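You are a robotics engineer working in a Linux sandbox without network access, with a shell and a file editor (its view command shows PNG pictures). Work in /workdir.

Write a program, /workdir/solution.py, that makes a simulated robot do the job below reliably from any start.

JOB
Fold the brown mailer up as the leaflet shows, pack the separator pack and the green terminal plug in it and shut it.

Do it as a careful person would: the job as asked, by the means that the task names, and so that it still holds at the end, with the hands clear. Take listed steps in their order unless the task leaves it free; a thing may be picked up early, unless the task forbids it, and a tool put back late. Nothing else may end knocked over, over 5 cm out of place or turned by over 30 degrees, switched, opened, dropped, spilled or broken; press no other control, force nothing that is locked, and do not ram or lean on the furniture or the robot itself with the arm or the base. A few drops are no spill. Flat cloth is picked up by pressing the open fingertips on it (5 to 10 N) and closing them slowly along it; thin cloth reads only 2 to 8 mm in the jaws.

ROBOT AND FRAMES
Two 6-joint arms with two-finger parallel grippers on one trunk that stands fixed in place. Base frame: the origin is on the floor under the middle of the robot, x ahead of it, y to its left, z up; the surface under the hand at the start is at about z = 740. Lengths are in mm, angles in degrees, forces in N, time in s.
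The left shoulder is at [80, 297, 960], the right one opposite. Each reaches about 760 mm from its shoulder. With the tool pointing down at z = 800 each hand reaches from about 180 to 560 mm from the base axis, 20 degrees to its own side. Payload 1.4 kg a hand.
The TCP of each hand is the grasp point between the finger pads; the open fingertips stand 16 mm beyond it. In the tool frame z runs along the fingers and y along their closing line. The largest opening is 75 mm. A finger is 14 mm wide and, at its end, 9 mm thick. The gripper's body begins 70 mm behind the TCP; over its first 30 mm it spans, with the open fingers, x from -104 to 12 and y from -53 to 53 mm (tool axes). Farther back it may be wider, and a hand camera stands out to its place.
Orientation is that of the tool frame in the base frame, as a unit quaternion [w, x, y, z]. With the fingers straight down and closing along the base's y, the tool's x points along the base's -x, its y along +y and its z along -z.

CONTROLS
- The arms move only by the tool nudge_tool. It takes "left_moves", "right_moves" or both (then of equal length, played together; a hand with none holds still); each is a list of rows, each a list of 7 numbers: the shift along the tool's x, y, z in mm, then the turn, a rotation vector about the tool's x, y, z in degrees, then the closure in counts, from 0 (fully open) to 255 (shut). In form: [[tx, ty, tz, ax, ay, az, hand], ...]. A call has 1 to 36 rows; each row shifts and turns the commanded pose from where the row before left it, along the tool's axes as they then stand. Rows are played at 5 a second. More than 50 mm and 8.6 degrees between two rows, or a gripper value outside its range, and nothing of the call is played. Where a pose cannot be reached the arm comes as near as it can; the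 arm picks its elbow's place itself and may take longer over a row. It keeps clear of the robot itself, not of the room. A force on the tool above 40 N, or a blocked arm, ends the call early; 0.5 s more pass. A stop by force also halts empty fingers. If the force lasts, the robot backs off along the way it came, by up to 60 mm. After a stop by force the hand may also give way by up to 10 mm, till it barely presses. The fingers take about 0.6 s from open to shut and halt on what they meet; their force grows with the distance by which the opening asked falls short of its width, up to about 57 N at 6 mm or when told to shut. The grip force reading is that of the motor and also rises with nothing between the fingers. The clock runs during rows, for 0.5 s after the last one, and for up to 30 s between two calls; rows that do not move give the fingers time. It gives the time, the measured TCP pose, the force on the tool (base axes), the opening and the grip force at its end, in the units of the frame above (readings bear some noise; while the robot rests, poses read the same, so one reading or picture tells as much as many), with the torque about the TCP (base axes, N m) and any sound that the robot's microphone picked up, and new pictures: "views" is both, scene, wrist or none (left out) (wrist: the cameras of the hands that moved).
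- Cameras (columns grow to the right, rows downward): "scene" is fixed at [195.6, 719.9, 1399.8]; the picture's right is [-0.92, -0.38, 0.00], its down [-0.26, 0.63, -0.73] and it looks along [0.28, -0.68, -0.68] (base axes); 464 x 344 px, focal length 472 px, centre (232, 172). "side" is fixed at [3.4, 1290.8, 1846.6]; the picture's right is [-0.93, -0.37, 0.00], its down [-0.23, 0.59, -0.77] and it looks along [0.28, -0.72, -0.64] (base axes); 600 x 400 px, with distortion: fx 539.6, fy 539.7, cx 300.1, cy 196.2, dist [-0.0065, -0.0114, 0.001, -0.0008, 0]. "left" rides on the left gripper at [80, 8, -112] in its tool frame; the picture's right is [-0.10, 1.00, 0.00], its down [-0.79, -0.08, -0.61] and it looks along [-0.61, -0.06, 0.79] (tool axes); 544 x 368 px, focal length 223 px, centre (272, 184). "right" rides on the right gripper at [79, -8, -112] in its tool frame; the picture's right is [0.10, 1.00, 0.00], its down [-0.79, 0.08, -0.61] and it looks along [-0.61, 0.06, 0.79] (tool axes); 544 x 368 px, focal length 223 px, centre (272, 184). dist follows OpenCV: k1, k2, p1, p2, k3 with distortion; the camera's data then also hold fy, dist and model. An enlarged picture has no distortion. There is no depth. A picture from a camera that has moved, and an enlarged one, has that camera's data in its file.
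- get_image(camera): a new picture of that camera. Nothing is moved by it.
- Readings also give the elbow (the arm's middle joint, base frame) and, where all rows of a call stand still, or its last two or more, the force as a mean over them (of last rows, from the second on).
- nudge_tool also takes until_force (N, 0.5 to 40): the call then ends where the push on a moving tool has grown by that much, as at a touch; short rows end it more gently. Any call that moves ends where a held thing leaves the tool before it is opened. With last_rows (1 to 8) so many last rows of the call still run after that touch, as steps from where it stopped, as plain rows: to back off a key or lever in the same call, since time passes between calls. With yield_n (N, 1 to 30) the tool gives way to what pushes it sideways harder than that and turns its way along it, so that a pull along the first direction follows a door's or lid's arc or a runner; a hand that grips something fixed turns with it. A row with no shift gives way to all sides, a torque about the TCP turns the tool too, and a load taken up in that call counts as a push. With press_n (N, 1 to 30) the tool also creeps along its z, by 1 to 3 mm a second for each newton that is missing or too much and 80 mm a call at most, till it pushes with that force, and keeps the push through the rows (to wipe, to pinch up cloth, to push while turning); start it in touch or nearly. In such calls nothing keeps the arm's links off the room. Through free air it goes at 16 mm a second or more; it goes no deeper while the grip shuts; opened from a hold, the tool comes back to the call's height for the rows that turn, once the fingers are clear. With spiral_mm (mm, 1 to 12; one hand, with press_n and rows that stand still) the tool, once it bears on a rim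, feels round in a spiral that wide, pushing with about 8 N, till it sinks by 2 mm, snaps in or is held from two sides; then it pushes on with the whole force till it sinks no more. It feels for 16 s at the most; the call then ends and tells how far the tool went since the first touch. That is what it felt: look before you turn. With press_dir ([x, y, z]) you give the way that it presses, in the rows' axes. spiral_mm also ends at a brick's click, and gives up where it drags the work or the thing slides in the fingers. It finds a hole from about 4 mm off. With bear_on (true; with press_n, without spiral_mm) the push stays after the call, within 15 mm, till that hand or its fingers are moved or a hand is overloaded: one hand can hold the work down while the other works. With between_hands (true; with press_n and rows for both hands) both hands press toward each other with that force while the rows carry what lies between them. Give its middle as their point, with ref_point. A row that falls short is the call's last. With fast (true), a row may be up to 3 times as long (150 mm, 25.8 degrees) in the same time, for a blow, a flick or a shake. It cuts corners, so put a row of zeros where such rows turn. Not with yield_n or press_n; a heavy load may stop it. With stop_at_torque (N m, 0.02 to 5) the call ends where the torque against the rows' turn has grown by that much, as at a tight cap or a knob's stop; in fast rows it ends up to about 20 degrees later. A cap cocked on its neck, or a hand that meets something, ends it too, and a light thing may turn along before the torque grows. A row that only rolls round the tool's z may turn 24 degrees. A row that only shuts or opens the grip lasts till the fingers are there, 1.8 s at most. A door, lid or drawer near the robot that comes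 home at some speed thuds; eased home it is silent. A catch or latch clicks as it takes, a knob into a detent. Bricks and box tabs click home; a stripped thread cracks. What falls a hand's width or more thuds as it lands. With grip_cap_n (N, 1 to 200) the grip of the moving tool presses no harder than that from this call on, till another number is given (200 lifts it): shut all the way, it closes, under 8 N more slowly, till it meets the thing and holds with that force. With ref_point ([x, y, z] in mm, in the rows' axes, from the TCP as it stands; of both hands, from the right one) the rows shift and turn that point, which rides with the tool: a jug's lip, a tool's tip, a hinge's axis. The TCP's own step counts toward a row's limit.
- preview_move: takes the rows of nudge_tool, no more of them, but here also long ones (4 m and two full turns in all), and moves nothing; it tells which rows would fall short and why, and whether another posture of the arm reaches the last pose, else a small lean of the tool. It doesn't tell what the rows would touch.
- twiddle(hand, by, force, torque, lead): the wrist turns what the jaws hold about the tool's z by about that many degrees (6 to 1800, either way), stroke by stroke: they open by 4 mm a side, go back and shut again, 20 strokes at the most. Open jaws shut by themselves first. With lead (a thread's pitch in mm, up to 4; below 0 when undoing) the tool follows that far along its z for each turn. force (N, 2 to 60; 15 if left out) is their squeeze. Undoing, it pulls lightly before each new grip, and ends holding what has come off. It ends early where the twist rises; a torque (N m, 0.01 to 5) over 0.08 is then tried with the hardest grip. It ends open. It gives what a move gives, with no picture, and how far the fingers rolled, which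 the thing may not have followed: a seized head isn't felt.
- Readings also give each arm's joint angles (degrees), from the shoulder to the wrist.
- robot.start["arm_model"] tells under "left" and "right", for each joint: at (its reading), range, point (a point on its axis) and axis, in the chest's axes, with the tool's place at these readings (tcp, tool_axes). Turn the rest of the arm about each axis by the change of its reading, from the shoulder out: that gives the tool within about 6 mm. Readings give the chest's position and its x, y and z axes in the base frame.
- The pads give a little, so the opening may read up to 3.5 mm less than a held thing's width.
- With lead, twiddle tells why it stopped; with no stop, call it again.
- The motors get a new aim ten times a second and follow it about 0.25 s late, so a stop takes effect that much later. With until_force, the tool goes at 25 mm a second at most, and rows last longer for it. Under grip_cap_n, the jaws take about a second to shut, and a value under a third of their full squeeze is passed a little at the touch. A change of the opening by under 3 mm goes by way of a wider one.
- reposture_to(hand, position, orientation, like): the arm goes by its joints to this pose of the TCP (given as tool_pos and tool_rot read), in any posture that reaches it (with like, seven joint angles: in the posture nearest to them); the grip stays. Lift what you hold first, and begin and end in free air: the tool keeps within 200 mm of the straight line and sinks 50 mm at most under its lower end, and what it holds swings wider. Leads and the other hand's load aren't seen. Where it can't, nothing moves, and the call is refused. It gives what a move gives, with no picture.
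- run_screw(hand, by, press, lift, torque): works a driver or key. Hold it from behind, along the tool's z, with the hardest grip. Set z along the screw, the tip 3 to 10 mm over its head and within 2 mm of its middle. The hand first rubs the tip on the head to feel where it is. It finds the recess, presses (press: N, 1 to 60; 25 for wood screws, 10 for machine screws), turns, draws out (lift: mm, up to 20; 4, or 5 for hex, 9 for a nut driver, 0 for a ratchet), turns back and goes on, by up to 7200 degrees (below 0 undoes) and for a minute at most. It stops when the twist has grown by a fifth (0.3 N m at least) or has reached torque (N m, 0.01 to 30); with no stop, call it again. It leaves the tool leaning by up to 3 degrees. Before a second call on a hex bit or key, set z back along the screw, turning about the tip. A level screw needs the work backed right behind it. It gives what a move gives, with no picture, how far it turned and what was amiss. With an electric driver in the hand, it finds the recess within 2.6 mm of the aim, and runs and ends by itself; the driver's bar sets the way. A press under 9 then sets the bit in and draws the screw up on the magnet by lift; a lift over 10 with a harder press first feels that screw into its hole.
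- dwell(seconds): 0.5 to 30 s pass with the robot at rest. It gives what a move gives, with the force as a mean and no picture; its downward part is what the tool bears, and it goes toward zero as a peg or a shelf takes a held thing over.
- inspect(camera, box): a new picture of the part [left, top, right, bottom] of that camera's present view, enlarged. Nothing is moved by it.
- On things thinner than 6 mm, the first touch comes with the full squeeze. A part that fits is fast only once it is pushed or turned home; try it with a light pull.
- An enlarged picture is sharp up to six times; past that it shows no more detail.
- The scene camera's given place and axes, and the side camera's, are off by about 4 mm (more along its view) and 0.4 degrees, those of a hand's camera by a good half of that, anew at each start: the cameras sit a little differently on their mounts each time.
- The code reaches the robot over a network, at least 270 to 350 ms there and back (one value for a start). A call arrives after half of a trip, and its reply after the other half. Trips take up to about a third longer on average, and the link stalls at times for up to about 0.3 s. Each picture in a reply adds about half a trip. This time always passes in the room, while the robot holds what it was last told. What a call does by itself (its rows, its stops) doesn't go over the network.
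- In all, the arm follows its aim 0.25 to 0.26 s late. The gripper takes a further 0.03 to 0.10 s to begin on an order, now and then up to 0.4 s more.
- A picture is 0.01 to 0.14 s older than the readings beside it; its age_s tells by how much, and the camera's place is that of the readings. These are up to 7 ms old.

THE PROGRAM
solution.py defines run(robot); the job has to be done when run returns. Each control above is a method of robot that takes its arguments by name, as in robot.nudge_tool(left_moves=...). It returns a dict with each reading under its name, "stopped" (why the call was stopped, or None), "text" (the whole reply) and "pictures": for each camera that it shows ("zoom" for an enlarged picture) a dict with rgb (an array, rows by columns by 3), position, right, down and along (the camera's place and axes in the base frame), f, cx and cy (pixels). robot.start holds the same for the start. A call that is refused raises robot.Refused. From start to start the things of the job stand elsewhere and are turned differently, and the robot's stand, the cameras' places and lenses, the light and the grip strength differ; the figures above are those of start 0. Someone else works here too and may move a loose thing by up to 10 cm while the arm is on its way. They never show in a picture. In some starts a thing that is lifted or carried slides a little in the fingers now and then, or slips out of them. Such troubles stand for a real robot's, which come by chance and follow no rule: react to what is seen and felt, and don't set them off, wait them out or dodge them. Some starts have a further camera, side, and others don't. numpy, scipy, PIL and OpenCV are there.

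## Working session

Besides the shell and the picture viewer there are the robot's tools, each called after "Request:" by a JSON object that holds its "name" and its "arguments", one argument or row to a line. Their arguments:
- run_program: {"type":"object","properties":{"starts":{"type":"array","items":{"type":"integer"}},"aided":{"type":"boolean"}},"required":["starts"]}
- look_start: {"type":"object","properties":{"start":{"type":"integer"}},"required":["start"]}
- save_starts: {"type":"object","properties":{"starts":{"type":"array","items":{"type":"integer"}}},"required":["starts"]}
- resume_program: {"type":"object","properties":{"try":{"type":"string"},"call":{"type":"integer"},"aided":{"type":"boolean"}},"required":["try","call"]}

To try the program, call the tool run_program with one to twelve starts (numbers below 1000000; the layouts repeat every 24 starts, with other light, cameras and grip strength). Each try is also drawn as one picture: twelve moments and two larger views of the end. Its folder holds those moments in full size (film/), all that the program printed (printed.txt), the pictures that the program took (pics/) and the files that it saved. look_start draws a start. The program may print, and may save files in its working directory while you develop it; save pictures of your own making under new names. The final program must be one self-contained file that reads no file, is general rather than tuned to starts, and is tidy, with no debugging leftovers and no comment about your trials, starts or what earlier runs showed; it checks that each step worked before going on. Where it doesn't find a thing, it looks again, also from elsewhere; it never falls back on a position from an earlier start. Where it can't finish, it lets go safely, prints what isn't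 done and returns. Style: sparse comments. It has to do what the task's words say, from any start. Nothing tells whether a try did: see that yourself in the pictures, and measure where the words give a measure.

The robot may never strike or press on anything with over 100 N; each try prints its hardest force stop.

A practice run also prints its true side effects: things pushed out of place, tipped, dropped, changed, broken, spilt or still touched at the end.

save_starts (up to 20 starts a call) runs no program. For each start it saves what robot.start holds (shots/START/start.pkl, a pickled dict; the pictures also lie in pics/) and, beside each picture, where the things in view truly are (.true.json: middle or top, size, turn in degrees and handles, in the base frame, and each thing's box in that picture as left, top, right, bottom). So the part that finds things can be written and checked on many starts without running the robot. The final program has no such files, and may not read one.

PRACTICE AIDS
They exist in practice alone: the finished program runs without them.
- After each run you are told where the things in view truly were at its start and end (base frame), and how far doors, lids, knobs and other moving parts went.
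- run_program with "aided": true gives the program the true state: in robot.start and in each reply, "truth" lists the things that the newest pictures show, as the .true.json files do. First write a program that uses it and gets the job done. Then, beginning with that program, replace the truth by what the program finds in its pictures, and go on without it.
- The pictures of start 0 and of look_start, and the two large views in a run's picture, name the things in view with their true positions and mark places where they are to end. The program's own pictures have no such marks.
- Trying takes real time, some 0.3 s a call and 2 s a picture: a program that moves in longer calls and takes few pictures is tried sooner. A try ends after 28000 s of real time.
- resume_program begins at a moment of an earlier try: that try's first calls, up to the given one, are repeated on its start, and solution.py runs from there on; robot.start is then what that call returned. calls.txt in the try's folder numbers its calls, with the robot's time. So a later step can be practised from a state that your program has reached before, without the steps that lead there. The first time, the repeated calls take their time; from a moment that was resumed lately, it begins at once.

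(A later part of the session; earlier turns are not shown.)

```bash
cd /workdir; cat src/a_base.py src/b_box.py
```

```text
"""Folds a roll-end mailer, packs two things in it and shuts it."""
import re
from collections import namedtuple

import cv2
import numpy as np
from scipy.ndimage import map_coordinates
from scipy.spatial.transform import Rotation

TABLE = 740.0
HANDS = ("left", "right")
SIDE = {"left": -1, "right": 1}
OTHER = {"left": "right", "right": "left"}
OPEN, SHUT = 0, 255
UP = np.array([0.0, 0.0, 1.0])
DOWN = np.diag([-1.0, 1.0, -1.0])


class Trouble(Exception):
    pass


class Stopped(Trouble):
    pass


def sin(a):
    return np.sin(np.radians(a))


def cos(a):
    return np.cos(np.radians(a))


def wrap(a):
    return (a + 180) % 360 - 180


def azimuth(d):
    return np.degrees(np.arctan2(d[1], d[0]))


def rot(vector):
    return cv2.Rodrigues(np.radians(np.array(vector, float)))[0]


def unrot(R):
    return np.degrees(cv2.Rodrigues(np.array(R, float))[0][:, 0])


def rx(a):
    return rot([a, 0, 0])


def ry(a):
    return rot([0, a, 0])


def rz(a):
    return rot([0, 0, a])


def gap(width):
    return float(np.clip(255 * (1 - width / 75), 0, 255))


class Frame:
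    """An origin and axes in the base frame; mirrored axes turn a right hand's moves into a left hand's."""

    def __init__(self, origin, R):
        self.origin, self.R = np.array(origin, float), R

    def __call__(self, x, y, z):
        return self.origin + self.R @ [x, y, z]

    def local(self, p):
        return (p - self.origin) @ self.R

    def sub(self, x, y, turn=0, z=0):
        return Frame(self(x, y, z), self.R @ rz(turn))

    def side(self, hand):
        return Frame(self.origin, self.R @ np.diag([SIDE[hand], 1.0, 1.0]))

    def tool(self, camera, lean=0, toward=None, first=np.eye(3)):
        """Fingers down, the camera at an azimuth, the hand leaning toward an azimuth (the camera's if none)."""
        toward = camera if toward is None else toward
        R = self.R @ first @ rz(toward) @ ry(lean) @ rz(camera - toward + 180) @ DOWN
        return R * [1, np.sign(np.linalg.det(R)), 1]


WORLD = Frame([0, 0, TABLE], np.eye(3))

# ---------------------------------------------------------------- arms

JOINT_SIGN = {"left": np.array([-1.0, 1, 1, 1, 1, 1]), "right": np.array([1.0, 1, 1, 1, -1, -1])}
JOINT_ZERO = np.array([0.0, 0, 90, 90, 90, 0])
JOINT_LOW = np.array([-148.0, -88, 2, -88, 2, -118])
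JOINT_HIGH = np.array([173.0, 118, 175, 88, 178, 118])
JOINT_AXIS = np.array([[0.0, 0, 1], [0, 1, 0], [0, 1, 0], [0, 1, 0], [1, 0, 0], [0, 0, 1]])
JOINT_POINT = np.array([[0.0, 0, 0], [20, 0, 960], [20, 0, 1224], [265, 0, 1284], [265, 0, 1210], [265, 0, 1210]])
JOINT_STIFFNESS = np.array([80.0, 80, 80, 10, 10, 10])
JOINT_FRICTION = np.array([0.32, 1.1, 0.55, 0.6, 0.7, 0.47])
JOINT_MIDDLE = np.array([20.0, 30, 100, 35, 90, 0])
TIP_AT_ZERO = np.array([221.0, 0, 1027.7])
FOOT = {"left": np.array([60.0, 300, 0]), "right": np.array([60.0, -300, 0])}
TIP = np.array([0.0, 0, 16])


def forward(hand, q):
    """The fingertips' pose, and each joint's point and axis."""
    R, t, points, axes = np.eye(3), FOOT[hand], [], []
    for axis, point, sign, a in zip(JOINT_AXIS, JOINT_POINT, JOINT_SIGN[hand], q - JOINT_ZERO):
        points.append(R @ point + t)
        axes.append(R @ axis * sign)
        Q = rot(axis * a * sign)
        t = t + R @ (point - Q @ point)
        R = R @ Q
    return R @ TIP_AT_ZERO + t, R @ DOWN, np.array(points), np.array(axes)


def inverse(hand, p, R):
    """The joint angles for a pose of the fingertips, and their least margin in degrees."""
    G = R @ DOWN
    wrist = p - FOOT[hand] + G @ (JOINT_POINT[4] - TIP_AT_ZERO)
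    a1 = azimuth(wrist)
    M = rz(-a1) @ G
    pitch, a5, a6 = np.degrees([np.arctan2(M[0, 2], M[2, 2]), -np.arcsin(np.clip(M[1, 2], -1, 1)),
                                np.arctan2(M[1, 0], M[1, 1])])
    r = np.hypot(*wrist[:2]) + 74 * sin(pitch) - 20
    z = wrist[2] + 74 * cos(pitch) - 960
    upper, fore = 264, np.hypot(245, 60)
    c = (r * r + z * z - upper ** 2 - fore ** 2) / (2 * upper * fore)
    bend = np.degrees(np.arccos(np.clip(c, -1, 1)))
    a2 = azimuth([z, r]) - azimuth([upper + fore * cos(bend), fore * sin(bend)])
    a3 = bend - azimuth([60, 245])
    q = np.array([a1, a2, a3, pitch - a2 - a3, a5, a6]) * JOINT_SIGN[hand] + JOINT_ZERO
    return q, min((q - JOINT_LOW).min(), (JOINT_HIGH - q).min(), bend - 12 - 100 * max(c - 1, 0))


def torques(points, axes, at, force):
    return np.einsum("ij,ij->i", axes, np.cross(at - points, force)) / 1000


def weight_torques(hand, q):
    p, R, points, axes = forward(hand, q)
    links = [((points[1] + points[2]) / 2, 1.3, 2), ((points[2] + points[3]) / 2, 1.0, 3),
             ((points[3] + points[4]) / 2, 0.45, 4), (points[4] + R @ [0, 0, 20], 0.4, 5),
             (p + R @ [-35, 0, -111], 0.7, 6)]
    return sum(torques(points, axes, c, -9.81 * m * UP) * (np.arange(6) < n) for c, m, n in links)


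def error_terms(hand, q):
    """What a joint's reading is off by is a sum of these: an offset, a flex and a gain."""
    return np.array([np.ones(6), weight_torques(hand, q), np.radians(q - JOINT_MIDDLE)])


Aim = namedtuple("Aim", "p R grip force at", defaults=(None, None, None, (0, 0, 0), (0, 0, 0)))


class Arm:
    """Turns true fingertip poses into commands that allow for the joints' errors, friction and softness."""

    def __init__(self, name, reading):
        self.name, self.drift = name, np.zeros(6)
        self.errors, self.camera_error = np.zeros((3, 6)), np.zeros(6)
        self.read(reading)
        self.aim = Aim(grip=gap(self.width))
        self.resync()

    def read(self, reading):
        w, x, y, z = reading[self.name + "_tool_rot"]
        R = Rotation.from_quat([x, y, z, w]).as_matrix()
        self.measured = np.array(reading[self.name + "_tool_pos"]) + R @ TIP, R
        self.q = inverse(self.name, *self.measured)[0]
        self.width = reading[self.name + "_grip_width"]
        self.force = np.array(reading[self.name + "_force"])

    def resync(self):
        self.command, self.q_aim = self.measured, self.q
        self.aim = Aim(*self.pose(), self.aim.grip)

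    def error(self, q):
        return (self.errors * error_terms(self.name, q)).sum(0)

    def pose(self):
        return forward(self.name, self.q + self.error(self.q))[:2]

    def recalibrate(self, errors, camera_error):
        self.errors, self.camera_error = errors, camera_error
        p, R = forward(self.name, self.q_aim + self.error(self.q_aim))[:2]
        self.aim = self.aim._replace(p=p, R=R)

    def solve(self, aim):
        true, margin = inverse(self.name, aim.p, aim.R)
        q = true - self.error(true - self.error(true))
        return true, q, min(margin, (q - JOINT_LOW).min() - 2, (JOINT_HIGH - q).min() - 2)

    def steps(self, aims, step, turn, swing):
        last, out = self.aim, []
        for aim in aims:
            aim = Aim(*(old if new is None else new for old, new in zip(last, aim)))
            w, push = unrot(last.R.T @ aim.R), np.subtract(aim.force, last.force)
            n = max(np.linalg.norm(aim.p - last.p) / step, np.linalg.norm(w) / turn, np.linalg.norm(push) / 4, 1)
            if swing:
                start, end = (inverse(self.name, a.p, a.R)[0] for a in (last, aim))
                n = max(n, np.abs(end - start).max() / turn)
            n = int(np.ceil(n - 1e-6))
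            for t in np.arange(1, n + 1) / n:
                p, R = last.p + (aim.p - last.p) * t, last.R @ rot(w * t)
                if swing and t < 1:
                    p, R = forward(self.name, start + (end - start) * t)[:2]
                out.append(Aim(p, R, aim.grip, last.force + push * t, aim.at))
            last = aim
        return out

    def commands(self, steps):
        q_last, drift, out = self.q_aim, self.drift, []
        for aim in steps:
            true, q, margin = self.solve(aim)
            if margin < 0:
                raise Trouble(f"the {self.name} hand cannot reach {aim.p.round()}")
            drift, q_last = np.clip(drift + (q - q_last) / 0.25, -1, 1), q
            free = max(0, 1 - np.linalg.norm(aim.force) / 6)
            give = np.degrees(torques(*forward(self.name, true)[2:], aim.p + aim.at, aim.force) / JOINT_STIFFNESS)
            out.append(np.clip(q + free * drift * JOINT_FRICTION + give, JOINT_LOW + 1.5, JOINT_HIGH - 1.5))
        return out, q_last, drift

    def rows(self, joints, grips):
        (p, R), out = self.command, []
        for q, grip in zip(joints, grips):
            P, Q = forward(self.name, q)[:2]
            shift = R.T @ (P - Q @ TIP - p + R @ TIP)
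            out.append([*map(float, shift), *map(float, unrot(R.T @ Q)), int(round(grip))])
            p, R = P, Q
        return out, (p, R)


class Arms:
    def __init__(self, robot):
        self.robot, self.reply, self.heard, self.adrift = robot, robot.start, "", set()
        self.arm = {h: Arm(h, robot.start) for h in HANDS}

    def __getitem__(self, hand):
        return self.arm[hand]

    def take(self, reply):
        self.reply = reply
        self.heard += " ".join(line for line in reply["text"].lower().splitlines() if "sound" in line or "heard" in line)
        for arm in self.arm.values():
            arm.read(reply)

    def play(self, joints, grips, check=True, slippery=False, **options):
        """Plays joint commands, halving any step that is too long for one row."""
        for _ in range(4):
            rows = {h: self[h].rows(joints[h], grips[h])[0] for h in joints}
            sizes = np.array([[np.linalg.norm(np.divide(r[:6], [48, 48, 48, 8.2, 8.2, 8.2])) for r in v] for v in rows.values()])
            for i in np.flatnonzero(sizes.max(0) > 1)[::-1]:
                for h in joints:
                    before = joints[h][i - 1] if i else inverse(h, *self[h].command)[0]
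                    joints[h].insert(i, (before + joints[h][i]) / 2)
                    grips[h].insert(i, grips[h][i])
            if sizes.max() <= 1:
                break
        for i in range(0, sizes.shape[1], 36):
            parts = {h: self[h].rows(joints[h][i:i + 36], grips[h][i:i + 36]) for h in joints}
            moves = {h + "_moves": part[0] for h, part in parts.items()}
            text = self.robot.preview_move(**moves)["text"] if check else ""
            if "fall short" in text:
                if i:
                    self.hold_still(joints)
                raise Trouble(text)
            self.take(self.robot.nudge_tool(**moves, **options))
            for h, part in parts.items():
                self[h].command = part[1]
                self[h].aim = self[h].aim._replace(grip=part[0][-1][6])
            if slippery and "left the tool" in (self.reply["stopped"] or ""):
                done = i + int(re.search(r"row (\d+)", self.reply["stopped"])[1]) - 1
                rest = {h: (joints[h][done:], grips[h][done:]) if h in joints else
                        ([inverse(h, *arm.command)[0]] * (sizes.shape[1] - done), [arm.aim.grip] * (sizes.shape[1] - done))
                        for h, arm in self.arm.items()}
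                for arm in self.arm.values():
                    arm.command = arm.measured
                self.adrift = set(HANDS)
                return self.play(*({h: rest[h][k] for h in HANDS} for k in (0, 1)), False, True)
            if self.reply["stopped"]:
                for arm in self.arm.values():
                    arm.resync()
                self.adrift = set(HANDS)
                raise Stopped(self.reply["stopped"])

    def anchor(self, hand):
        """Rows are relative and a stop leaves their origin in doubt; this sets it anew, in free air."""
        p, R = self[hand].command
        self.take(self.robot.reposture_to(hand=hand, position=(p - R @ TIP).tolist(), like=list(self.reply[hand + "_joint angles"]),
                                          orientation=np.roll(Rotation.from_matrix(R).as_quat(), 1).tolist()))
        self.adrift.discard(hand)

    def hold_still(self, hands):
        for h in hands:
            command = self[h].command
            self[h].resync()
            self[h].command = command

    def move(self, paths, step=25, turn=6, wait=0, swing=False, **options):
        steps = {h: self[h].steps(aims, step, turn, swing) for h, aims in paths.items()}
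        count = max(map(len, steps.values())) + wait
        steps = {h: s + s[-1:] * (count - len(s)) for h, s in steps.items()}
        plans = {h: self[h].commands(s) for h, s in steps.items()}
        self.play({h: plan[0] for h, plan in plans.items()}, {h: [a.grip for a in s] for h, s in steps.items()}, **options)
        for h, plan in plans.items():
            self[h].aim, self[h].q_aim, self[h].drift = steps[h][-1], *plan[1:]

    def go(self, hand, *aims, **options):
        self.move({hand: aims}, **options)

    def settle(self, *hands, tolerance=1.5, tries=3):
        """Nudges joints that friction has left short of their aim."""
        for _ in range(tries):
            joints = {}
            for arm in map(self.arm.get, hands):
                if np.linalg.norm(arm.pose()[0] - arm.aim.p) > tolerance:
                    lead, short = inverse(arm.name, *arm.command)[0] - arm.q, arm.q_aim - arm.q
                    off, way = np.abs(short) > 0.17, np.sign(short)
                    extra = np.clip(way * lead - np.abs(short) + 0.2, JOINT_FRICTION, 2 * JOINT_FRICTION)
                    joints[arm.name] = [np.where(off, arm.q_aim + way * extra, arm.q + lead / 2)]
                    arm.drift = np.where(off, way, arm.drift)
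            if not joints:
                break
            self.play(joints, {h: [self[h].aim.grip] for h in joints}, check=False)

    def press(self, hand, force):
        rows = [[0, 0, 0, 0, 0, 0, int(self[hand].aim.grip)]] * 8
        self.take(self.robot.nudge_tool(**{hand + "_moves": rows}, press_n=force, press_dir=(-UP @ self[hand].measured[1]).tolist()))

    def dwell(self, seconds):
        self.take(self.robot.dwell(seconds=seconds))

# ---------------------------------------------------------------- the mailer

# In the mailer's frame x runs to its right and y toward the lid.
CARD = 1.5
HALF_WIDTH, HALF_DEPTH, HEIGHT = 85.6, 53.4, 60.0
Panel = namedtuple("Panel", "parent hinge heading outline")


def both_halves(half):
    return half + [(-x, y) for x, y in half[::-1]]


def make_panels():
    ear = [(83.4, 55.3), (129, 55.3), (132.7, 59), (132.7, 96), (108, 109.7), (83.4, 111.3)]
    panels = {
        "base": Panel(None, (0, 0), 0, both_halves([(85.6, -53.4), (85.6, 53.4)])),
        "front wall": Panel("base", (0, -53.4), 270, both_halves([(4, -102.7), (9, -106.7), (11, -113), (83.4, -113), (83.4, -53.4)])),
        "back wall": Panel("base", (0, 53.4), 90, both_halves([(83.4, 53.4), (83.4, 113.5)])),
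        "lid": Panel("back wall", (0, 113.5), 90, both_halves([(77.8, 113.5), (77.8, 218)])),
        "tuck flap": Panel("lid", (0, 218), 90, both_halves([(73.5, 218), (73.5, 249), (71.5, 258.5), (66.5, 266), (59, 270.5), (51, 272)])),
    }
    for hand, s in SIDE.items():
        for name, parent, x, outline in (
                ("front ear", "front wall", 83.4, [(x, -y) for x, y in ear[::-1]]),
                ("back ear", "back wall", 83.4, ear),
                ("outer wall", "base", 85.6, [(85.6, -54), (145.9, -54), (145.9, 54), (85.6, 54)]),
                ("wall top", hand + " outer wall", 145.9, [(145.9, -51.3), (150.6, -51.3), (150.6, 51.3), (145.9, 51.3)]),
                ("inner wall", hand + " wall top", 150.6, [(150.6, -51.3), (208.8, -48.8), (208.8, 48.8), (150.6, 51.3)]),
                ("lid wing", "lid", 77.8, [(77.8, 115), (84, 115), (95, 120), (103, 126), (112, 135), (121, 146), (129.4, 159),
                                           (129.4, 194.5), (77.8, 212.5)])):
            panels[f"{hand} {name}"] = Panel(parent, (s * x, 0), 90 - 90 * s, [(s * x, y) for x, y in outline[::s]])
    return panels


PANELS = make_panels()


def unfold(frame, angles):
    """For each panel, the frame that takes its flat outline to where it stands."""
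    frames = {None: frame.sub(0, 0, z=CARD / 2)}
    for name, panel in PANELS.items():
        parent, pivot = frames[panel.parent], np.array([*panel.hinge, 0])
        Q = rot(np.array([sin(panel.heading), -cos(panel.heading), 0]) * angles.get(name, 0))
        frames[name] = Frame(parent(*(pivot - Q @ pivot)), parent.R @ Q)
    return frames
```

```bash
cd /workdir; cat src/c_wpush.py src/d_skills.py src/e_job.py
```

```text
# ---------------------------------------------------------------- sliding the flat blank

FRICTION_CENTRE, FRICTION_RADIUS = 70j, 140.0
BLANK_HULL = np.array([complex(x, y) for x, y in both_halves([(133, -113), (211, -50), (211, 50), (130, 195), (65, 272)])])
Shove = namedtuple("Shove", "place out shifts turns")


def make_shoves():
    """Strokes of a fingertip in a corner of the blank, and how the blank follows; points are complex numbers."""
    shoves = []
    for s in (1, -1):
        for x, y, out, cone in ((138.5, -60, -45, 56), (138.5, 60, 45, 56), (79.5, 220, 50, 50), (215, 0, 0, 24),
                                (50, -119, -90, 24), (190, -56, -90, 24), (190, 56, 90, 24), (135.5, 177, 0, 20)):
            place, away = complex(s * x, y), complex(s * cos(out), sin(out))
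            for off in np.linspace(-cone, cone, 1 + 2 * round(cone / 14)):
                push, arm = -away * np.exp(1j * np.radians(off)), place - FRICTION_CENTRE
                spin = (arm.conjugate() * push).imag / FRICTION_RADIUS ** 2 + 1e-9
                pole = FRICTION_CENTRE + 1j * push / spin
                for length in (8, 15, 25, 40, 60, 85, 120, 170):
                    turns = np.exp(1j * np.linspace(0, 1, 7) * np.sign(spin) * length / abs(place - pole))
                    if length < 100 or cone > 40:
                        shoves.append(Shove(place, away, pole * (1 - turns), turns))
    return shoves


SHOVES = make_shoves()


def planar(frame):
    return complex(*frame.origin[:2]), complex(*frame.R[:2, 0])


def reach_cost(hand, points):
    r = np.abs(points - complex(*FOOT[hand][:2]))
    return np.where((points.real > 240) & (r > 220) & (r < 570), np.maximum(r - 400, 0) / 15, np.inf).max(-1)


def plan_shove(box, goal, keep_off=(), beam=40):
    """The first of a few strokes that bring the blank nearest to the goal, and the hand for it."""
    places, shifts, turns = (np.array([getattr(s, k) for s in SHOVES]) for k in ("place", "shifts", "turns"))
    shifts, turns = shifts[:, ::3], turns[:, ::3]
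    effort = 14 + np.abs(shifts[:, -1] + (turns[:, -1] - 1) * places) / 25
    (at, heading), (goal_at, goal_heading) = planar(box), planar(goal)
    far = max((at + heading * BLANK_HULL).real.max(), goal_at.real + 280) + 3
    at, heading, spent, first, best = np.array([at]), np.array([heading]), np.zeros(1), None, (np.inf, None, None)
    for _ in range(5):
        ats, headings = at[:, None, None] + heading[:, None, None] * shifts, heading[:, None, None] * turns
        reach = np.array([reach_cost(h, ats + headings * places[:, None]) for h in HANDS])
        hull = ats[..., 1:, None] + headings[..., 1:, None] * BLANK_HULL
        centre = ats[..., -1] + headings[..., -1] * FRICTION_CENTRE
        cost = spent[:, None] + effort + reach.min(0) + 3 * np.maximum(hull.real.max((-1, -2)) - far, 0) + np.maximum(340 - centre.real, 0)
        for thing in keep_off:
            cost += np.maximum(90 - np.abs(hull - thing).min((-1, -2)), 0)
        miss = np.hypot(np.abs(centre - goal_at - goal_heading * FRICTION_CENTRE), 170 * np.angle(headings[..., -1] / goal_heading))
        i, j = np.unravel_index(np.argsort((cost + 1.5 * miss).ravel())[:beam], cost.shape)
        first = [(SHOVES[b], HANDS[reach[:, a, b].argmin()]) if first is None else first[a] for a, b in zip(i, j)]
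        at, heading, spent = ats[i, j, -1], headings[i, j, -1], cost[i, j]
        score = spent + 4 * miss[i, j]
        if score.min() < best[0]:
            best = score.min(), *first[score.argmin()]
    return best[1:]


def reaching(hand, p, camera=0, least=0):
    """Fingers down at a point, the camera outward, the hand leaning toward its shoulder as far as it must."""
    side = WORLD.sub(0, 0, -90).side(hand)
    way = (FOOT[hand] - p) @ side.R
    return side.tool(camera, np.clip((np.hypot(*way[:2]) - 450) / 3.2, least, 50), azimuth(way))

# ---------------------------------------------------------------- folding moves

def hinge_of(box, hand, name, along=0):
    """A frame on a flat flap's hinge, its x toward the free edge, and the flap's length."""
    panel = PANELS[name]
    x, y = np.abs(panel.hinge[0]), panel.hinge[1]
    frame = box.side(hand).sub(x, along) if x else box.side(hand).sub(along, y, panel.heading)
    return frame, np.abs(np.subtract(panel.outline, panel.hinge) @ [cos(panel.heading), sin(panel.heading)]).max()


def astride(hinge, length, camera, lean, width=75, rocked=-1.5, z=1, grip=OPEN, press=0, share=0.1):
    """An open hand over a flat flap: the far finger pins the card behind the hinge, the near one is at the edge."""
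    tilt = ry(-rocked)
    p = hinge(length + 2.5 - 75, 0, z) + hinge.R @ tilt @ [width / 2, 0, 5.5 * sin(lean)]
    return Aim(p, hinge.tool(camera, lean, first=tilt), grip, -press * UP, (share - 0.5) * width * hinge.R @ tilt[:, 0])


def round_hinge(length, angle, preload=6, depth=12):
    """Where a fingertip pushes a flap to an angle: below its edge at first, then on its outer face."""
    t = np.clip((angle - 80) / 50, 0, 1)
    edge = np.array([length * cos(angle) - preload, 0, max(length * sin(angle) - depth, 6)])
    face = np.array([(length - depth - 1) * cos(angle) + 4 * sin(angle), 0, (length - depth - 1) * sin(angle) + 4])
    return edge * (1 - t) + face * t


def between(start, end, step=9):
    return np.linspace(start, end, int(abs(end - start) / step) + 2)


def sweep(hinge, length, start, end, preload=6, width=0):
    return [Aim(hinge(*round_hinge(length, a, preload) - [width / 2, 0, 0])) for a in between(start, end)]


def edgewise(flap, x, y, heading, camera, out=0):
    """A hand that pinches a flap, its tips at a point of the flat outline; it comes from a heading, its camera to one side."""
    along, across = (flap.R @ [cos(a), sin(a), 0] for a in (heading, heading + 90 * camera))
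    return Aim(flap(x, y, 0) + out * along, np.array([across, np.cross(-along, across), -along]).T)


def on_back_ear(box, hand, wall, slant, spot, out=0, ear=90):
    """The tips lie at a spot up the wall and out from it; with no slant the hand stands square to the wall."""
    flap = unfold(box.side(hand), {"back wall": wall, "right back ear": ear})["right back ear"]
    return edgewise(flap, 83.4 + spot[1], HALF_DEPTH + spot[0], slant, -1, out)


def on_front_wall(box, wall, out=0, spot=(-51, 24)):
    return edgewise(unfold(box, {"front wall": wall})["front wall"], spot[0], -HALF_DEPTH - spot[1], 270, -1, out)


def tipped(box, angle):
    """The mailer rocked back on its back wall's hinge."""
    pivot, Q = np.array([0, HALF_DEPTH, 0]), rx(-angle)
    return Frame(box(*(pivot - Q @ pivot)), box.R @ Q)


def blend(a, b, t):
    return a.sub(*a.local(b.origin)[:2] * t, azimuth(b.R[:, 0] @ a.R) * t)

# ---------------------------------------------------------------- the job

SURVEY = ((190, 0, 130, 270, 10, None), (140, 60, 80, 270, 30, None), (140, -10, 70, 270, 25, 0), (125, 20, 70, 240, 0, None),
          (130, 0, 70, 305, 0, None), (155, 30, 140, 0, 0, None), (130, -60, 80, 0, 25, None), (155, 60, 90, 22, 10, 0),
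          (200, 110, 120, 315, 30, None))
FLAT_SPOT = WORLD.sub(344, 0, -90)
PASS_SPOT = WORLD.sub(385, -10, -135)
BEND_SPOT = WORLD.sub(355, 35, -45)
WORK_SPOT = WORLD.sub(425, 0, -90)
EAR_SPOT = (21, 22)
NONE = np.zeros(3)


class Job:
    def __init__(self, robot):
        self.robot, self.arms = robot, Arms(robot)
        self.box, self.angles = None, {}

    def views(self, *hands):
        return [View(self.robot.get_image(camera=h)["pictures"][h], self.arms[h]) for h in hands]

    def look(self, *hands, scan={}, free=()):
        """Updates the mailer's pose; hinges in scan are sought over a range of angles, free ones near their last."""
        views = self.views(*hands)
        box, angles, *_ = track(views, self.box, self.angles, unsure=list(scan), reaches=(14, 8, 5))
        for name, (low, high) in scan.items():
            angles[name] = max(between(low, high, 2.5), key=lambda a: evidence(views, Shape(box, {**angles, name: a}), name))
        self.box, self.angles, count, share = track(views, box, angles, [*scan, *free])
        return count, share

    def survey(self):
        pictures = self.robot.start["pictures"]
        views = [View(pictures["scene"])] + [View(pictures[h], self.arms[h]) for h in HANDS]
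        stand = WORLD.sub(350, np.clip(find_blank(views)[0].origin[1], -60, 80), -90)
        views = []
        for x, y, z, *attitude in SURVEY:
            self.arms.move({h: [Aim(stand.side(h)(x, y, z), stand.side(h).tool(*attitude), OPEN)] for h in HANDS},
                           step=35, turn=7, swing=True, wait=2)
            views += self.views(*HANDS)
        self.box, seen = calibrate(self.arms, views, find_blank(views)[0])
        return seen

    def aside(self, *hands, out=200):
        sides = {h: FLAT_SPOT.side(h) for h in hands}
        self.arms.move({h: [Aim(s(out, 10, 125), s.tool(310, 20), force=NONE)] for h, s in sides.items()}, step=35, swing=True)
        for hand in self.arms.adrift & set(hands):
            self.arms.anchor(hand)

    def find_flat(self, *hands):
        views = self.views(*hands)
        box, _, count, share = track(views, self.box, self.angles, reaches=(30, 20, 12, 6, 4, 3), spread=40)
        if count < 60 or share < 0.7:
            self.aside(*HANDS)
            views = self.views(*HANDS)
            box, _, count, share = track(views, find_blank(views)[0], self.angles, reaches=(14, 8, 5, 3))
        self.box = box
        return count, share

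    def slide(self, goal):
        arms, used = self.arms, None
        for _ in range(20):
            off = goal.local(self.box.origin)
            if abs(off[0]) < 14 and abs(off[1]) < 7 and abs(azimuth(self.box.R[:, 0] @ goal.R)) < 4:
                return
            shove, hand = plan_shove(self.box, goal)
            if hand != used:
                self.aside(OTHER[hand], out=320)
            used, start = hand, shove.place + 11 * shove.out

            def at(place, z, force=NONE):
                p = self.box(place.real, place.imag, z)
                return Aim(p, reaching(hand, p), SHUT, force)
            arms.go(hand, at(start, 70), step=35, swing=True, wait=2)
            before = self.box
            self.find_flat(hand)
            if np.linalg.norm(self.box.origin - before.origin) > 20 or arms[hand].aim.p[2] > TABLE + 80:
                continue
            arms.go(hand, at(start, 8), wait=1)
            arms.settle(hand, tries=1)
            path = shove.shifts + shove.turns * shove.place
            arms.go(hand, at(start, -1, -1.5 * UP), *[at(p, -1, -1.5 * UP) for p in path], step=10, wait=2)
            lag = path[-1] - complex(*self.box.local(arms[hand].pose()[0])[:2])
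            if 3 < abs(lag) < 45:
                arms.go(hand, at(path[-1] + 0.9 * lag, -1, -1.5 * UP), step=8, wait=2)
            self.note(hand[0], np.round(shove.place), np.round(path[-1]), self.box.local(arms[hand].pose()[0]), arms[hand].force @ self.box.R)
            back = complex(*self.box.local(arms[hand].pose()[0])[:2]) + 4 * shove.out * shove.turns[-1]
            arms.go(hand, at(back, 8), at(back, 110), wait=2)
            self.box = self.box.sub(shove.shifts[-1].real, shove.shifts[-1].imag, np.degrees(np.angle(shove.turns[-1])))
            self.find_flat(hand)
        raise Trouble("the blank could not be slid into place")

    def pry(self, hand, name, along, camera, lean):
        """Pinches a flat flap's edge and rocks the hand until the crease keeps the edge off the table."""
        arms = self.arms
        for attempt in range(14):
            def over(*args, **options):
                return astride(*hinge_of(self.box, hand, name, along + (0, 5, -5)[attempt % 3]), camera, lean, *args, **options)
            arms.go(hand, over(z=40), swing=not attempt, wait=2, grip_cap_n=200)
            self.look(hand, scan={name: (0, 40)})
            if self.enough(name, attempt):
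                return
            rocked, share = -1.5, (0.5, 0.4, 0.6)[attempt % 3]
            try:
                arms.go(hand, over(z=15), over(z=9), over(z=5), step=15, wait=1)
                arms.settle(hand, tries=1)
                arms.go(hand, over(press=20, share=share), wait=1)
                arms.go(hand, over(70, grip=SHUT, press=20, share=share), wait=4, grip_cap_n=13)
                width = arms[hand].width
                if width > hinge_of(self.box, hand, name)[1]:
                    rocked = 30
                    arms.go(hand, *[over(width - 0.07 * a, a, grip=SHUT, press=18) for a in between(0, rocked, 6)])
                self.note(width)
            except Stopped as e:
                self.note(e)
                rocked = min(rocked, 15)
            arms.go(hand, *[over(75, rocked, press=6)] * 2, over(75, rocked, z=25), grip_cap_n=200)
        raise Trouble(f"the {name} could not be lifted")

    def hold(self, hand, out, along, attitude, width=60, press=15):
        side = self.box.side(hand)
        self.arms.go(hand, Aim(side(out, along, 90), side.tool(*attitude), gap(width)), swing=True)
        self.arms.go(hand, *[Aim(side(out, along, z)) for z in (18, 11, 6)], Aim(side(out, along, 3), force=-press * UP), wait=1)

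    def rise(self, hand, height=70):
        self.arms.go(hand, Aim(self.arms[hand].aim.p + 5 * UP, force=NONE), Aim(self.arms[hand].aim.p + height * UP))

    def crease(self, hand, name, along, angle):
        """Bends a pried side flap with one fingertip."""
        arms, (hinge, length) = self.arms, hinge_of(self.box, hand, name, along)
        arms.go(hand, Aim(hinge(length + 14, 0, 80), hinge.tool(270, 30, 0), SHUT), *[Aim(hinge(length + 14, 0, z)) for z in (16, 5)], wait=1)
        arms.go(hand, *sweep(hinge, length, 10, 10), step=8, wait=1)
        arms.go(hand, *sweep(hinge, length, 10, angle), wait=4)
        back = sweep(hinge, length, angle - 4, 0.55 * angle, 0)
        arms.go(hand, *back, Aim(back[-1].p + 35 * hinge.R[:, 0]), Aim(hinge(length, 10, 100), hinge.tool(270, 15, 0), OPEN), wait=1)
        self.look(hand, scan={name: (0, 120)})

    def grip_back_ear(self, hand, slant, spot):
        def on(out):
            wall = self.angles.get("back wall", 0)
            return on_back_ear(self.box, hand, wall, slant - out / 5, spot, out, min(self.angles[hand + " back ear"], 90))
        self.arms.go(hand, on(85)._replace(grip=gap(36)), swing=True, wait=2)
        self.look(hand, free=[hand + " back ear", "back wall"])
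        self.arms.go(hand, on(25), on(0), step=15, wait=1)
        self.arms.settle(hand)
        self.arms.go(hand, Aim(grip=SHUT), wait=3)

    def tip_back(self):
        """Creases the back wall by an ear and lays it flat again, which lifts the base and the front wall."""
        arms, start = self.arms, self.box

        def on(wall, slant=33, box=PASS_SPOT):
            return on_back_ear(box, "right", wall, slant, EAR_SPOT)
        self.grip_back_ear("right", 3, EAR_SPOT)
        arms.go("right", *[on(0, 3, blend(start, PASS_SPOT, t)) for t in np.linspace(0, 1, 12)], wait=1)
        arms.go("right", Aim(grip=gap(16)), Aim(), on(0), wait=1)
        arms.settle("right")
        arms.go("right", Aim(grip=SHUT), wait=3)
        self.note("regripped")
        arms.go("right", *[on(a)._replace(force=-3 * UP) for a in between(0, 90, 6)], wait=1)
        self.note("stroke")
        arms.dwell(20)
        arms.go("right", *map(on, between(84, 0, 6)), Aim(force=NONE), wait=1)
        self.box, self.angles["back wall"] = PASS_SPOT, 47
        self.note("tipped")

    def raise_front(self):
        arms, start, tilt = self.arms, self.box, self.angles["back wall"]
        up = tipped(start, tilt)
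        arms.go("left", on_front_wall(up, 0, 75)._replace(grip=gap(65)), swing=True, wait=1)
        self.note("before")
        arms.go("left", on_front_wall(up, 0), step=15, wait=1)
        arms.go("left", Aim(grip=SHUT), wait=3)
        self.note("gripped")
        arms.go("right", Aim(grip=gap(36)), wait=1)
        arms.go("right", on_back_ear(start, "right", 0, 10, EAR_SPOT, 90))
        self.aside("right", out=260)
        arms.go("left", *[on_front_wall(tipped(blend(start, BEND_SPOT, t / 2), tilt * (1 - t)), 90 * t) for t in np.linspace(0, 1, 10)],
                *[on_front_wall(blend(start, BEND_SPOT, t), 90) for t in np.linspace(0.5, 1, 6)], wait=1)
        arms.go("left", Aim(force=-6 * UP), wait=2)
        self.box, self.angles["front wall"] = BEND_SPOT, 90
        self.box = BEND_SPOT.sub(0, BEND_SPOT.local(arms["left"].pose()[0])[1] + HALF_DEPTH + 1)
        self.watch("right")
        self.look("right", free=["back wall", "front wall"])
        spot = self.box.local(arms["left"].pose()[0])[::2]
        self.note("upright", spot)
        arms.go("left", *[on_front_wall(self.box, a, 0, spot)._replace(force=-3 * UP) for a in between(90, 148, 6)], wait=1)
        self.note("over")
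        arms.dwell(30)
        arms.dwell(10)
        arms.go("left", *[on_front_wall(self.box, a, 0, spot) for a in between(140, 90, 6)], Aim(force=-12 * UP), wait=1)
        self.look("right", scan={"back wall": (15, 55)}, free=["front wall"])

    def watch(self, hand):
        side = self.box.side(hand)
        self.arms.go(hand, Aim(side(190, -70, 130), side.tool(290, 25), OPEN, NONE), step=35, swing=True, wait=2)

    def turn_front_ear(self, hand):
        arms, side = self.arms, self.box.side(hand)
        corner = side.sub(83.4, -HALF_DEPTH - 35 * cos(self.angles["front wall"]))

        def behind(a, z=32, off=6):
            return Aim(corner(39 * cos(a) + off * sin(a), 39 * sin(a) - off * cos(a), z))
        arms.go(hand, behind(0, 90, 18)._replace(R=side.tool(255, 50, 345), grip=SHUT), swing=True)
        arms.go(hand, behind(0, off=18), wait=1)
        arms.go(hand, *map(behind, between(0, 155)), wait=8)
        self.note("over")
        arms.go(hand, *map(behind, between(150, 60)), behind(45, off=12), Aim(side(190, -70, 110), side.tool(290, 25), OPEN), wait=1)
        self.look(hand, scan={hand + " front ear": (0, 120)}, free=["front wall"])

    def raise_back(self):
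        arms, spot = self.arms, (22, 24)
        self.hold("right", 122, 0, (255, 40, 345), 0, 6)
        arms.go("left", Aim(force=NONE), Aim(grip=gap(24)), wait=1)
        arms.go("left", on_front_wall(self.box, 90, 90))
        self.look("left", scan={"back wall": (15, 55)}, free=["front wall"])
        self.grip_back_ear("left", 48, spot)
        self.rise("right")
        self.aside("right", out=260)
        start, wall = self.box, self.angles["back wall"]
        arms.go("left", *[on_back_ear(blend(start, WORK_SPOT, t), "left", wall + (86 - wall) * t, 48, spot) for t in np.linspace(0, 1, 12)], wait=1)
        arms.go("left", on_back_ear(WORK_SPOT, "left", 88, 48, spot, ear=88)._replace(force=-12 * UP), wait=1)
        self.box = WORK_SPOT
        self.angles.update({"back wall": 88, "left back ear": 88})
        self.watch("right")
        self.look("right", free=["back wall", "lid", "right back ear", "front wall", "right front ear"])

    def roll_side(self, hand):
        """Lifts the side with one finger, then straddles it: the inner finger rolls the inner wall down."""
        arms, side = self.arms, self.box.side(hand)

        def finger(x, z, width, tilt, lean=45):
            return Aim(side(x, lean - 17, z) + side.R @ ry(tilt)[:, 0] * width / 2, side.tool(270, lean, first=ry(tilt)), gap(width))

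        def pushing(outer, inner, width, tilt, depth):
            x, _, z = round_hinge(58.2, outer + inner, 6, depth)
            return finger(HALF_WIDTH + 65 * cos(outer) + x, max(65 * sin(outer) + z, 7), width, tilt)
        arms.go(hand, finger(225, 80, 0, 35), swing=True)
        arms.go(hand, finger(225, 18, 0, 35), finger(225, 7, 0, 35), wait=1)
        arms.go(hand, *[pushing(*a) for a in ((0, 22, 0, 35, 20), (0, 40, 0, 35, 20), (10, 40, 0, 35, 20), (22, 40, 0, 35, 20), (35, 40, 0, 30, 20),
                                               (50, 40, 0, 25, 20), (65, 42, 10, 25, 20), (80, 45, 35, 25, 20), (90, 50, 54, 25, 18))], step=10)
        self.note("up")
        arms.go(hand, pushing(90, 65, 54, 25, 16), pushing(90, 90, 52, 22, 14), finger(44, 48, 44, 14, 50), finger(47, 37, 41, 4, 55),
                finger(48, 33, 40, 0, 57), step=10, wait=1, slippery=True)
        self.note("over")
        arms.settle(hand, tries=2)
        arms.go(hand, finger(59.5, 30, 30, -4, 57), finger(72.5, 27, 20, -9, 57), finger(80, 24, 13, -9, 57), step=8, wait=3, slippery=True)
        self.note("narrow")
        low = finger(81, 16, 13, -9, 57)
        arms.heard = ""
        arms.go(hand, low, low._replace(force=-20 * UP, at=low.R @ [10, 0, -88]), step=4, wait=3, slippery=True)
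        self.note("pressed")
        if "click" not in arms.heard:
            arms.press(hand, 28)
            self.note("harder")
        arms.go(hand, finger(80, 26, 13, -9, 57)._replace(force=NONE), finger(72, 32, 24, -4, 55), step=8, wait=2, slippery=True)
        self.angles.update({f"{hand} {name}": 90 for name in ("outer wall", "wall top", "inner wall", "front ear", "back ear")})

    def straddle(self, hand, z, width, lean=45):
        side = self.box.side(hand)
        return Aim(side(83.3, lean - 25, z), side.tool(270, lean), gap(width), NONE, NONE)

    def clamp_side(self, hand):
        self.arms.go(hand, self.straddle(hand, 30, 24), wait=1)
        self.arms.go(hand, Aim(grip=SHUT), wait=3)
        self.arms.go(hand, Aim(force=-13 * UP), wait=1)

    def leave_back_ear(self):
        self.arms.go("left", Aim(force=NONE), Aim(grip=gap(24)), wait=1)
        self.arms.go("left", on_back_ear(self.box, "left", 88, 40, (22, 24), 85))
        self.watch("left")
        self.look("left", free=["back wall", "lid", "left back ear", "front wall"])

    def enough(self, name, attempt):
        return self.angles[name] > 8

    def note(self, *a):
        pass
```

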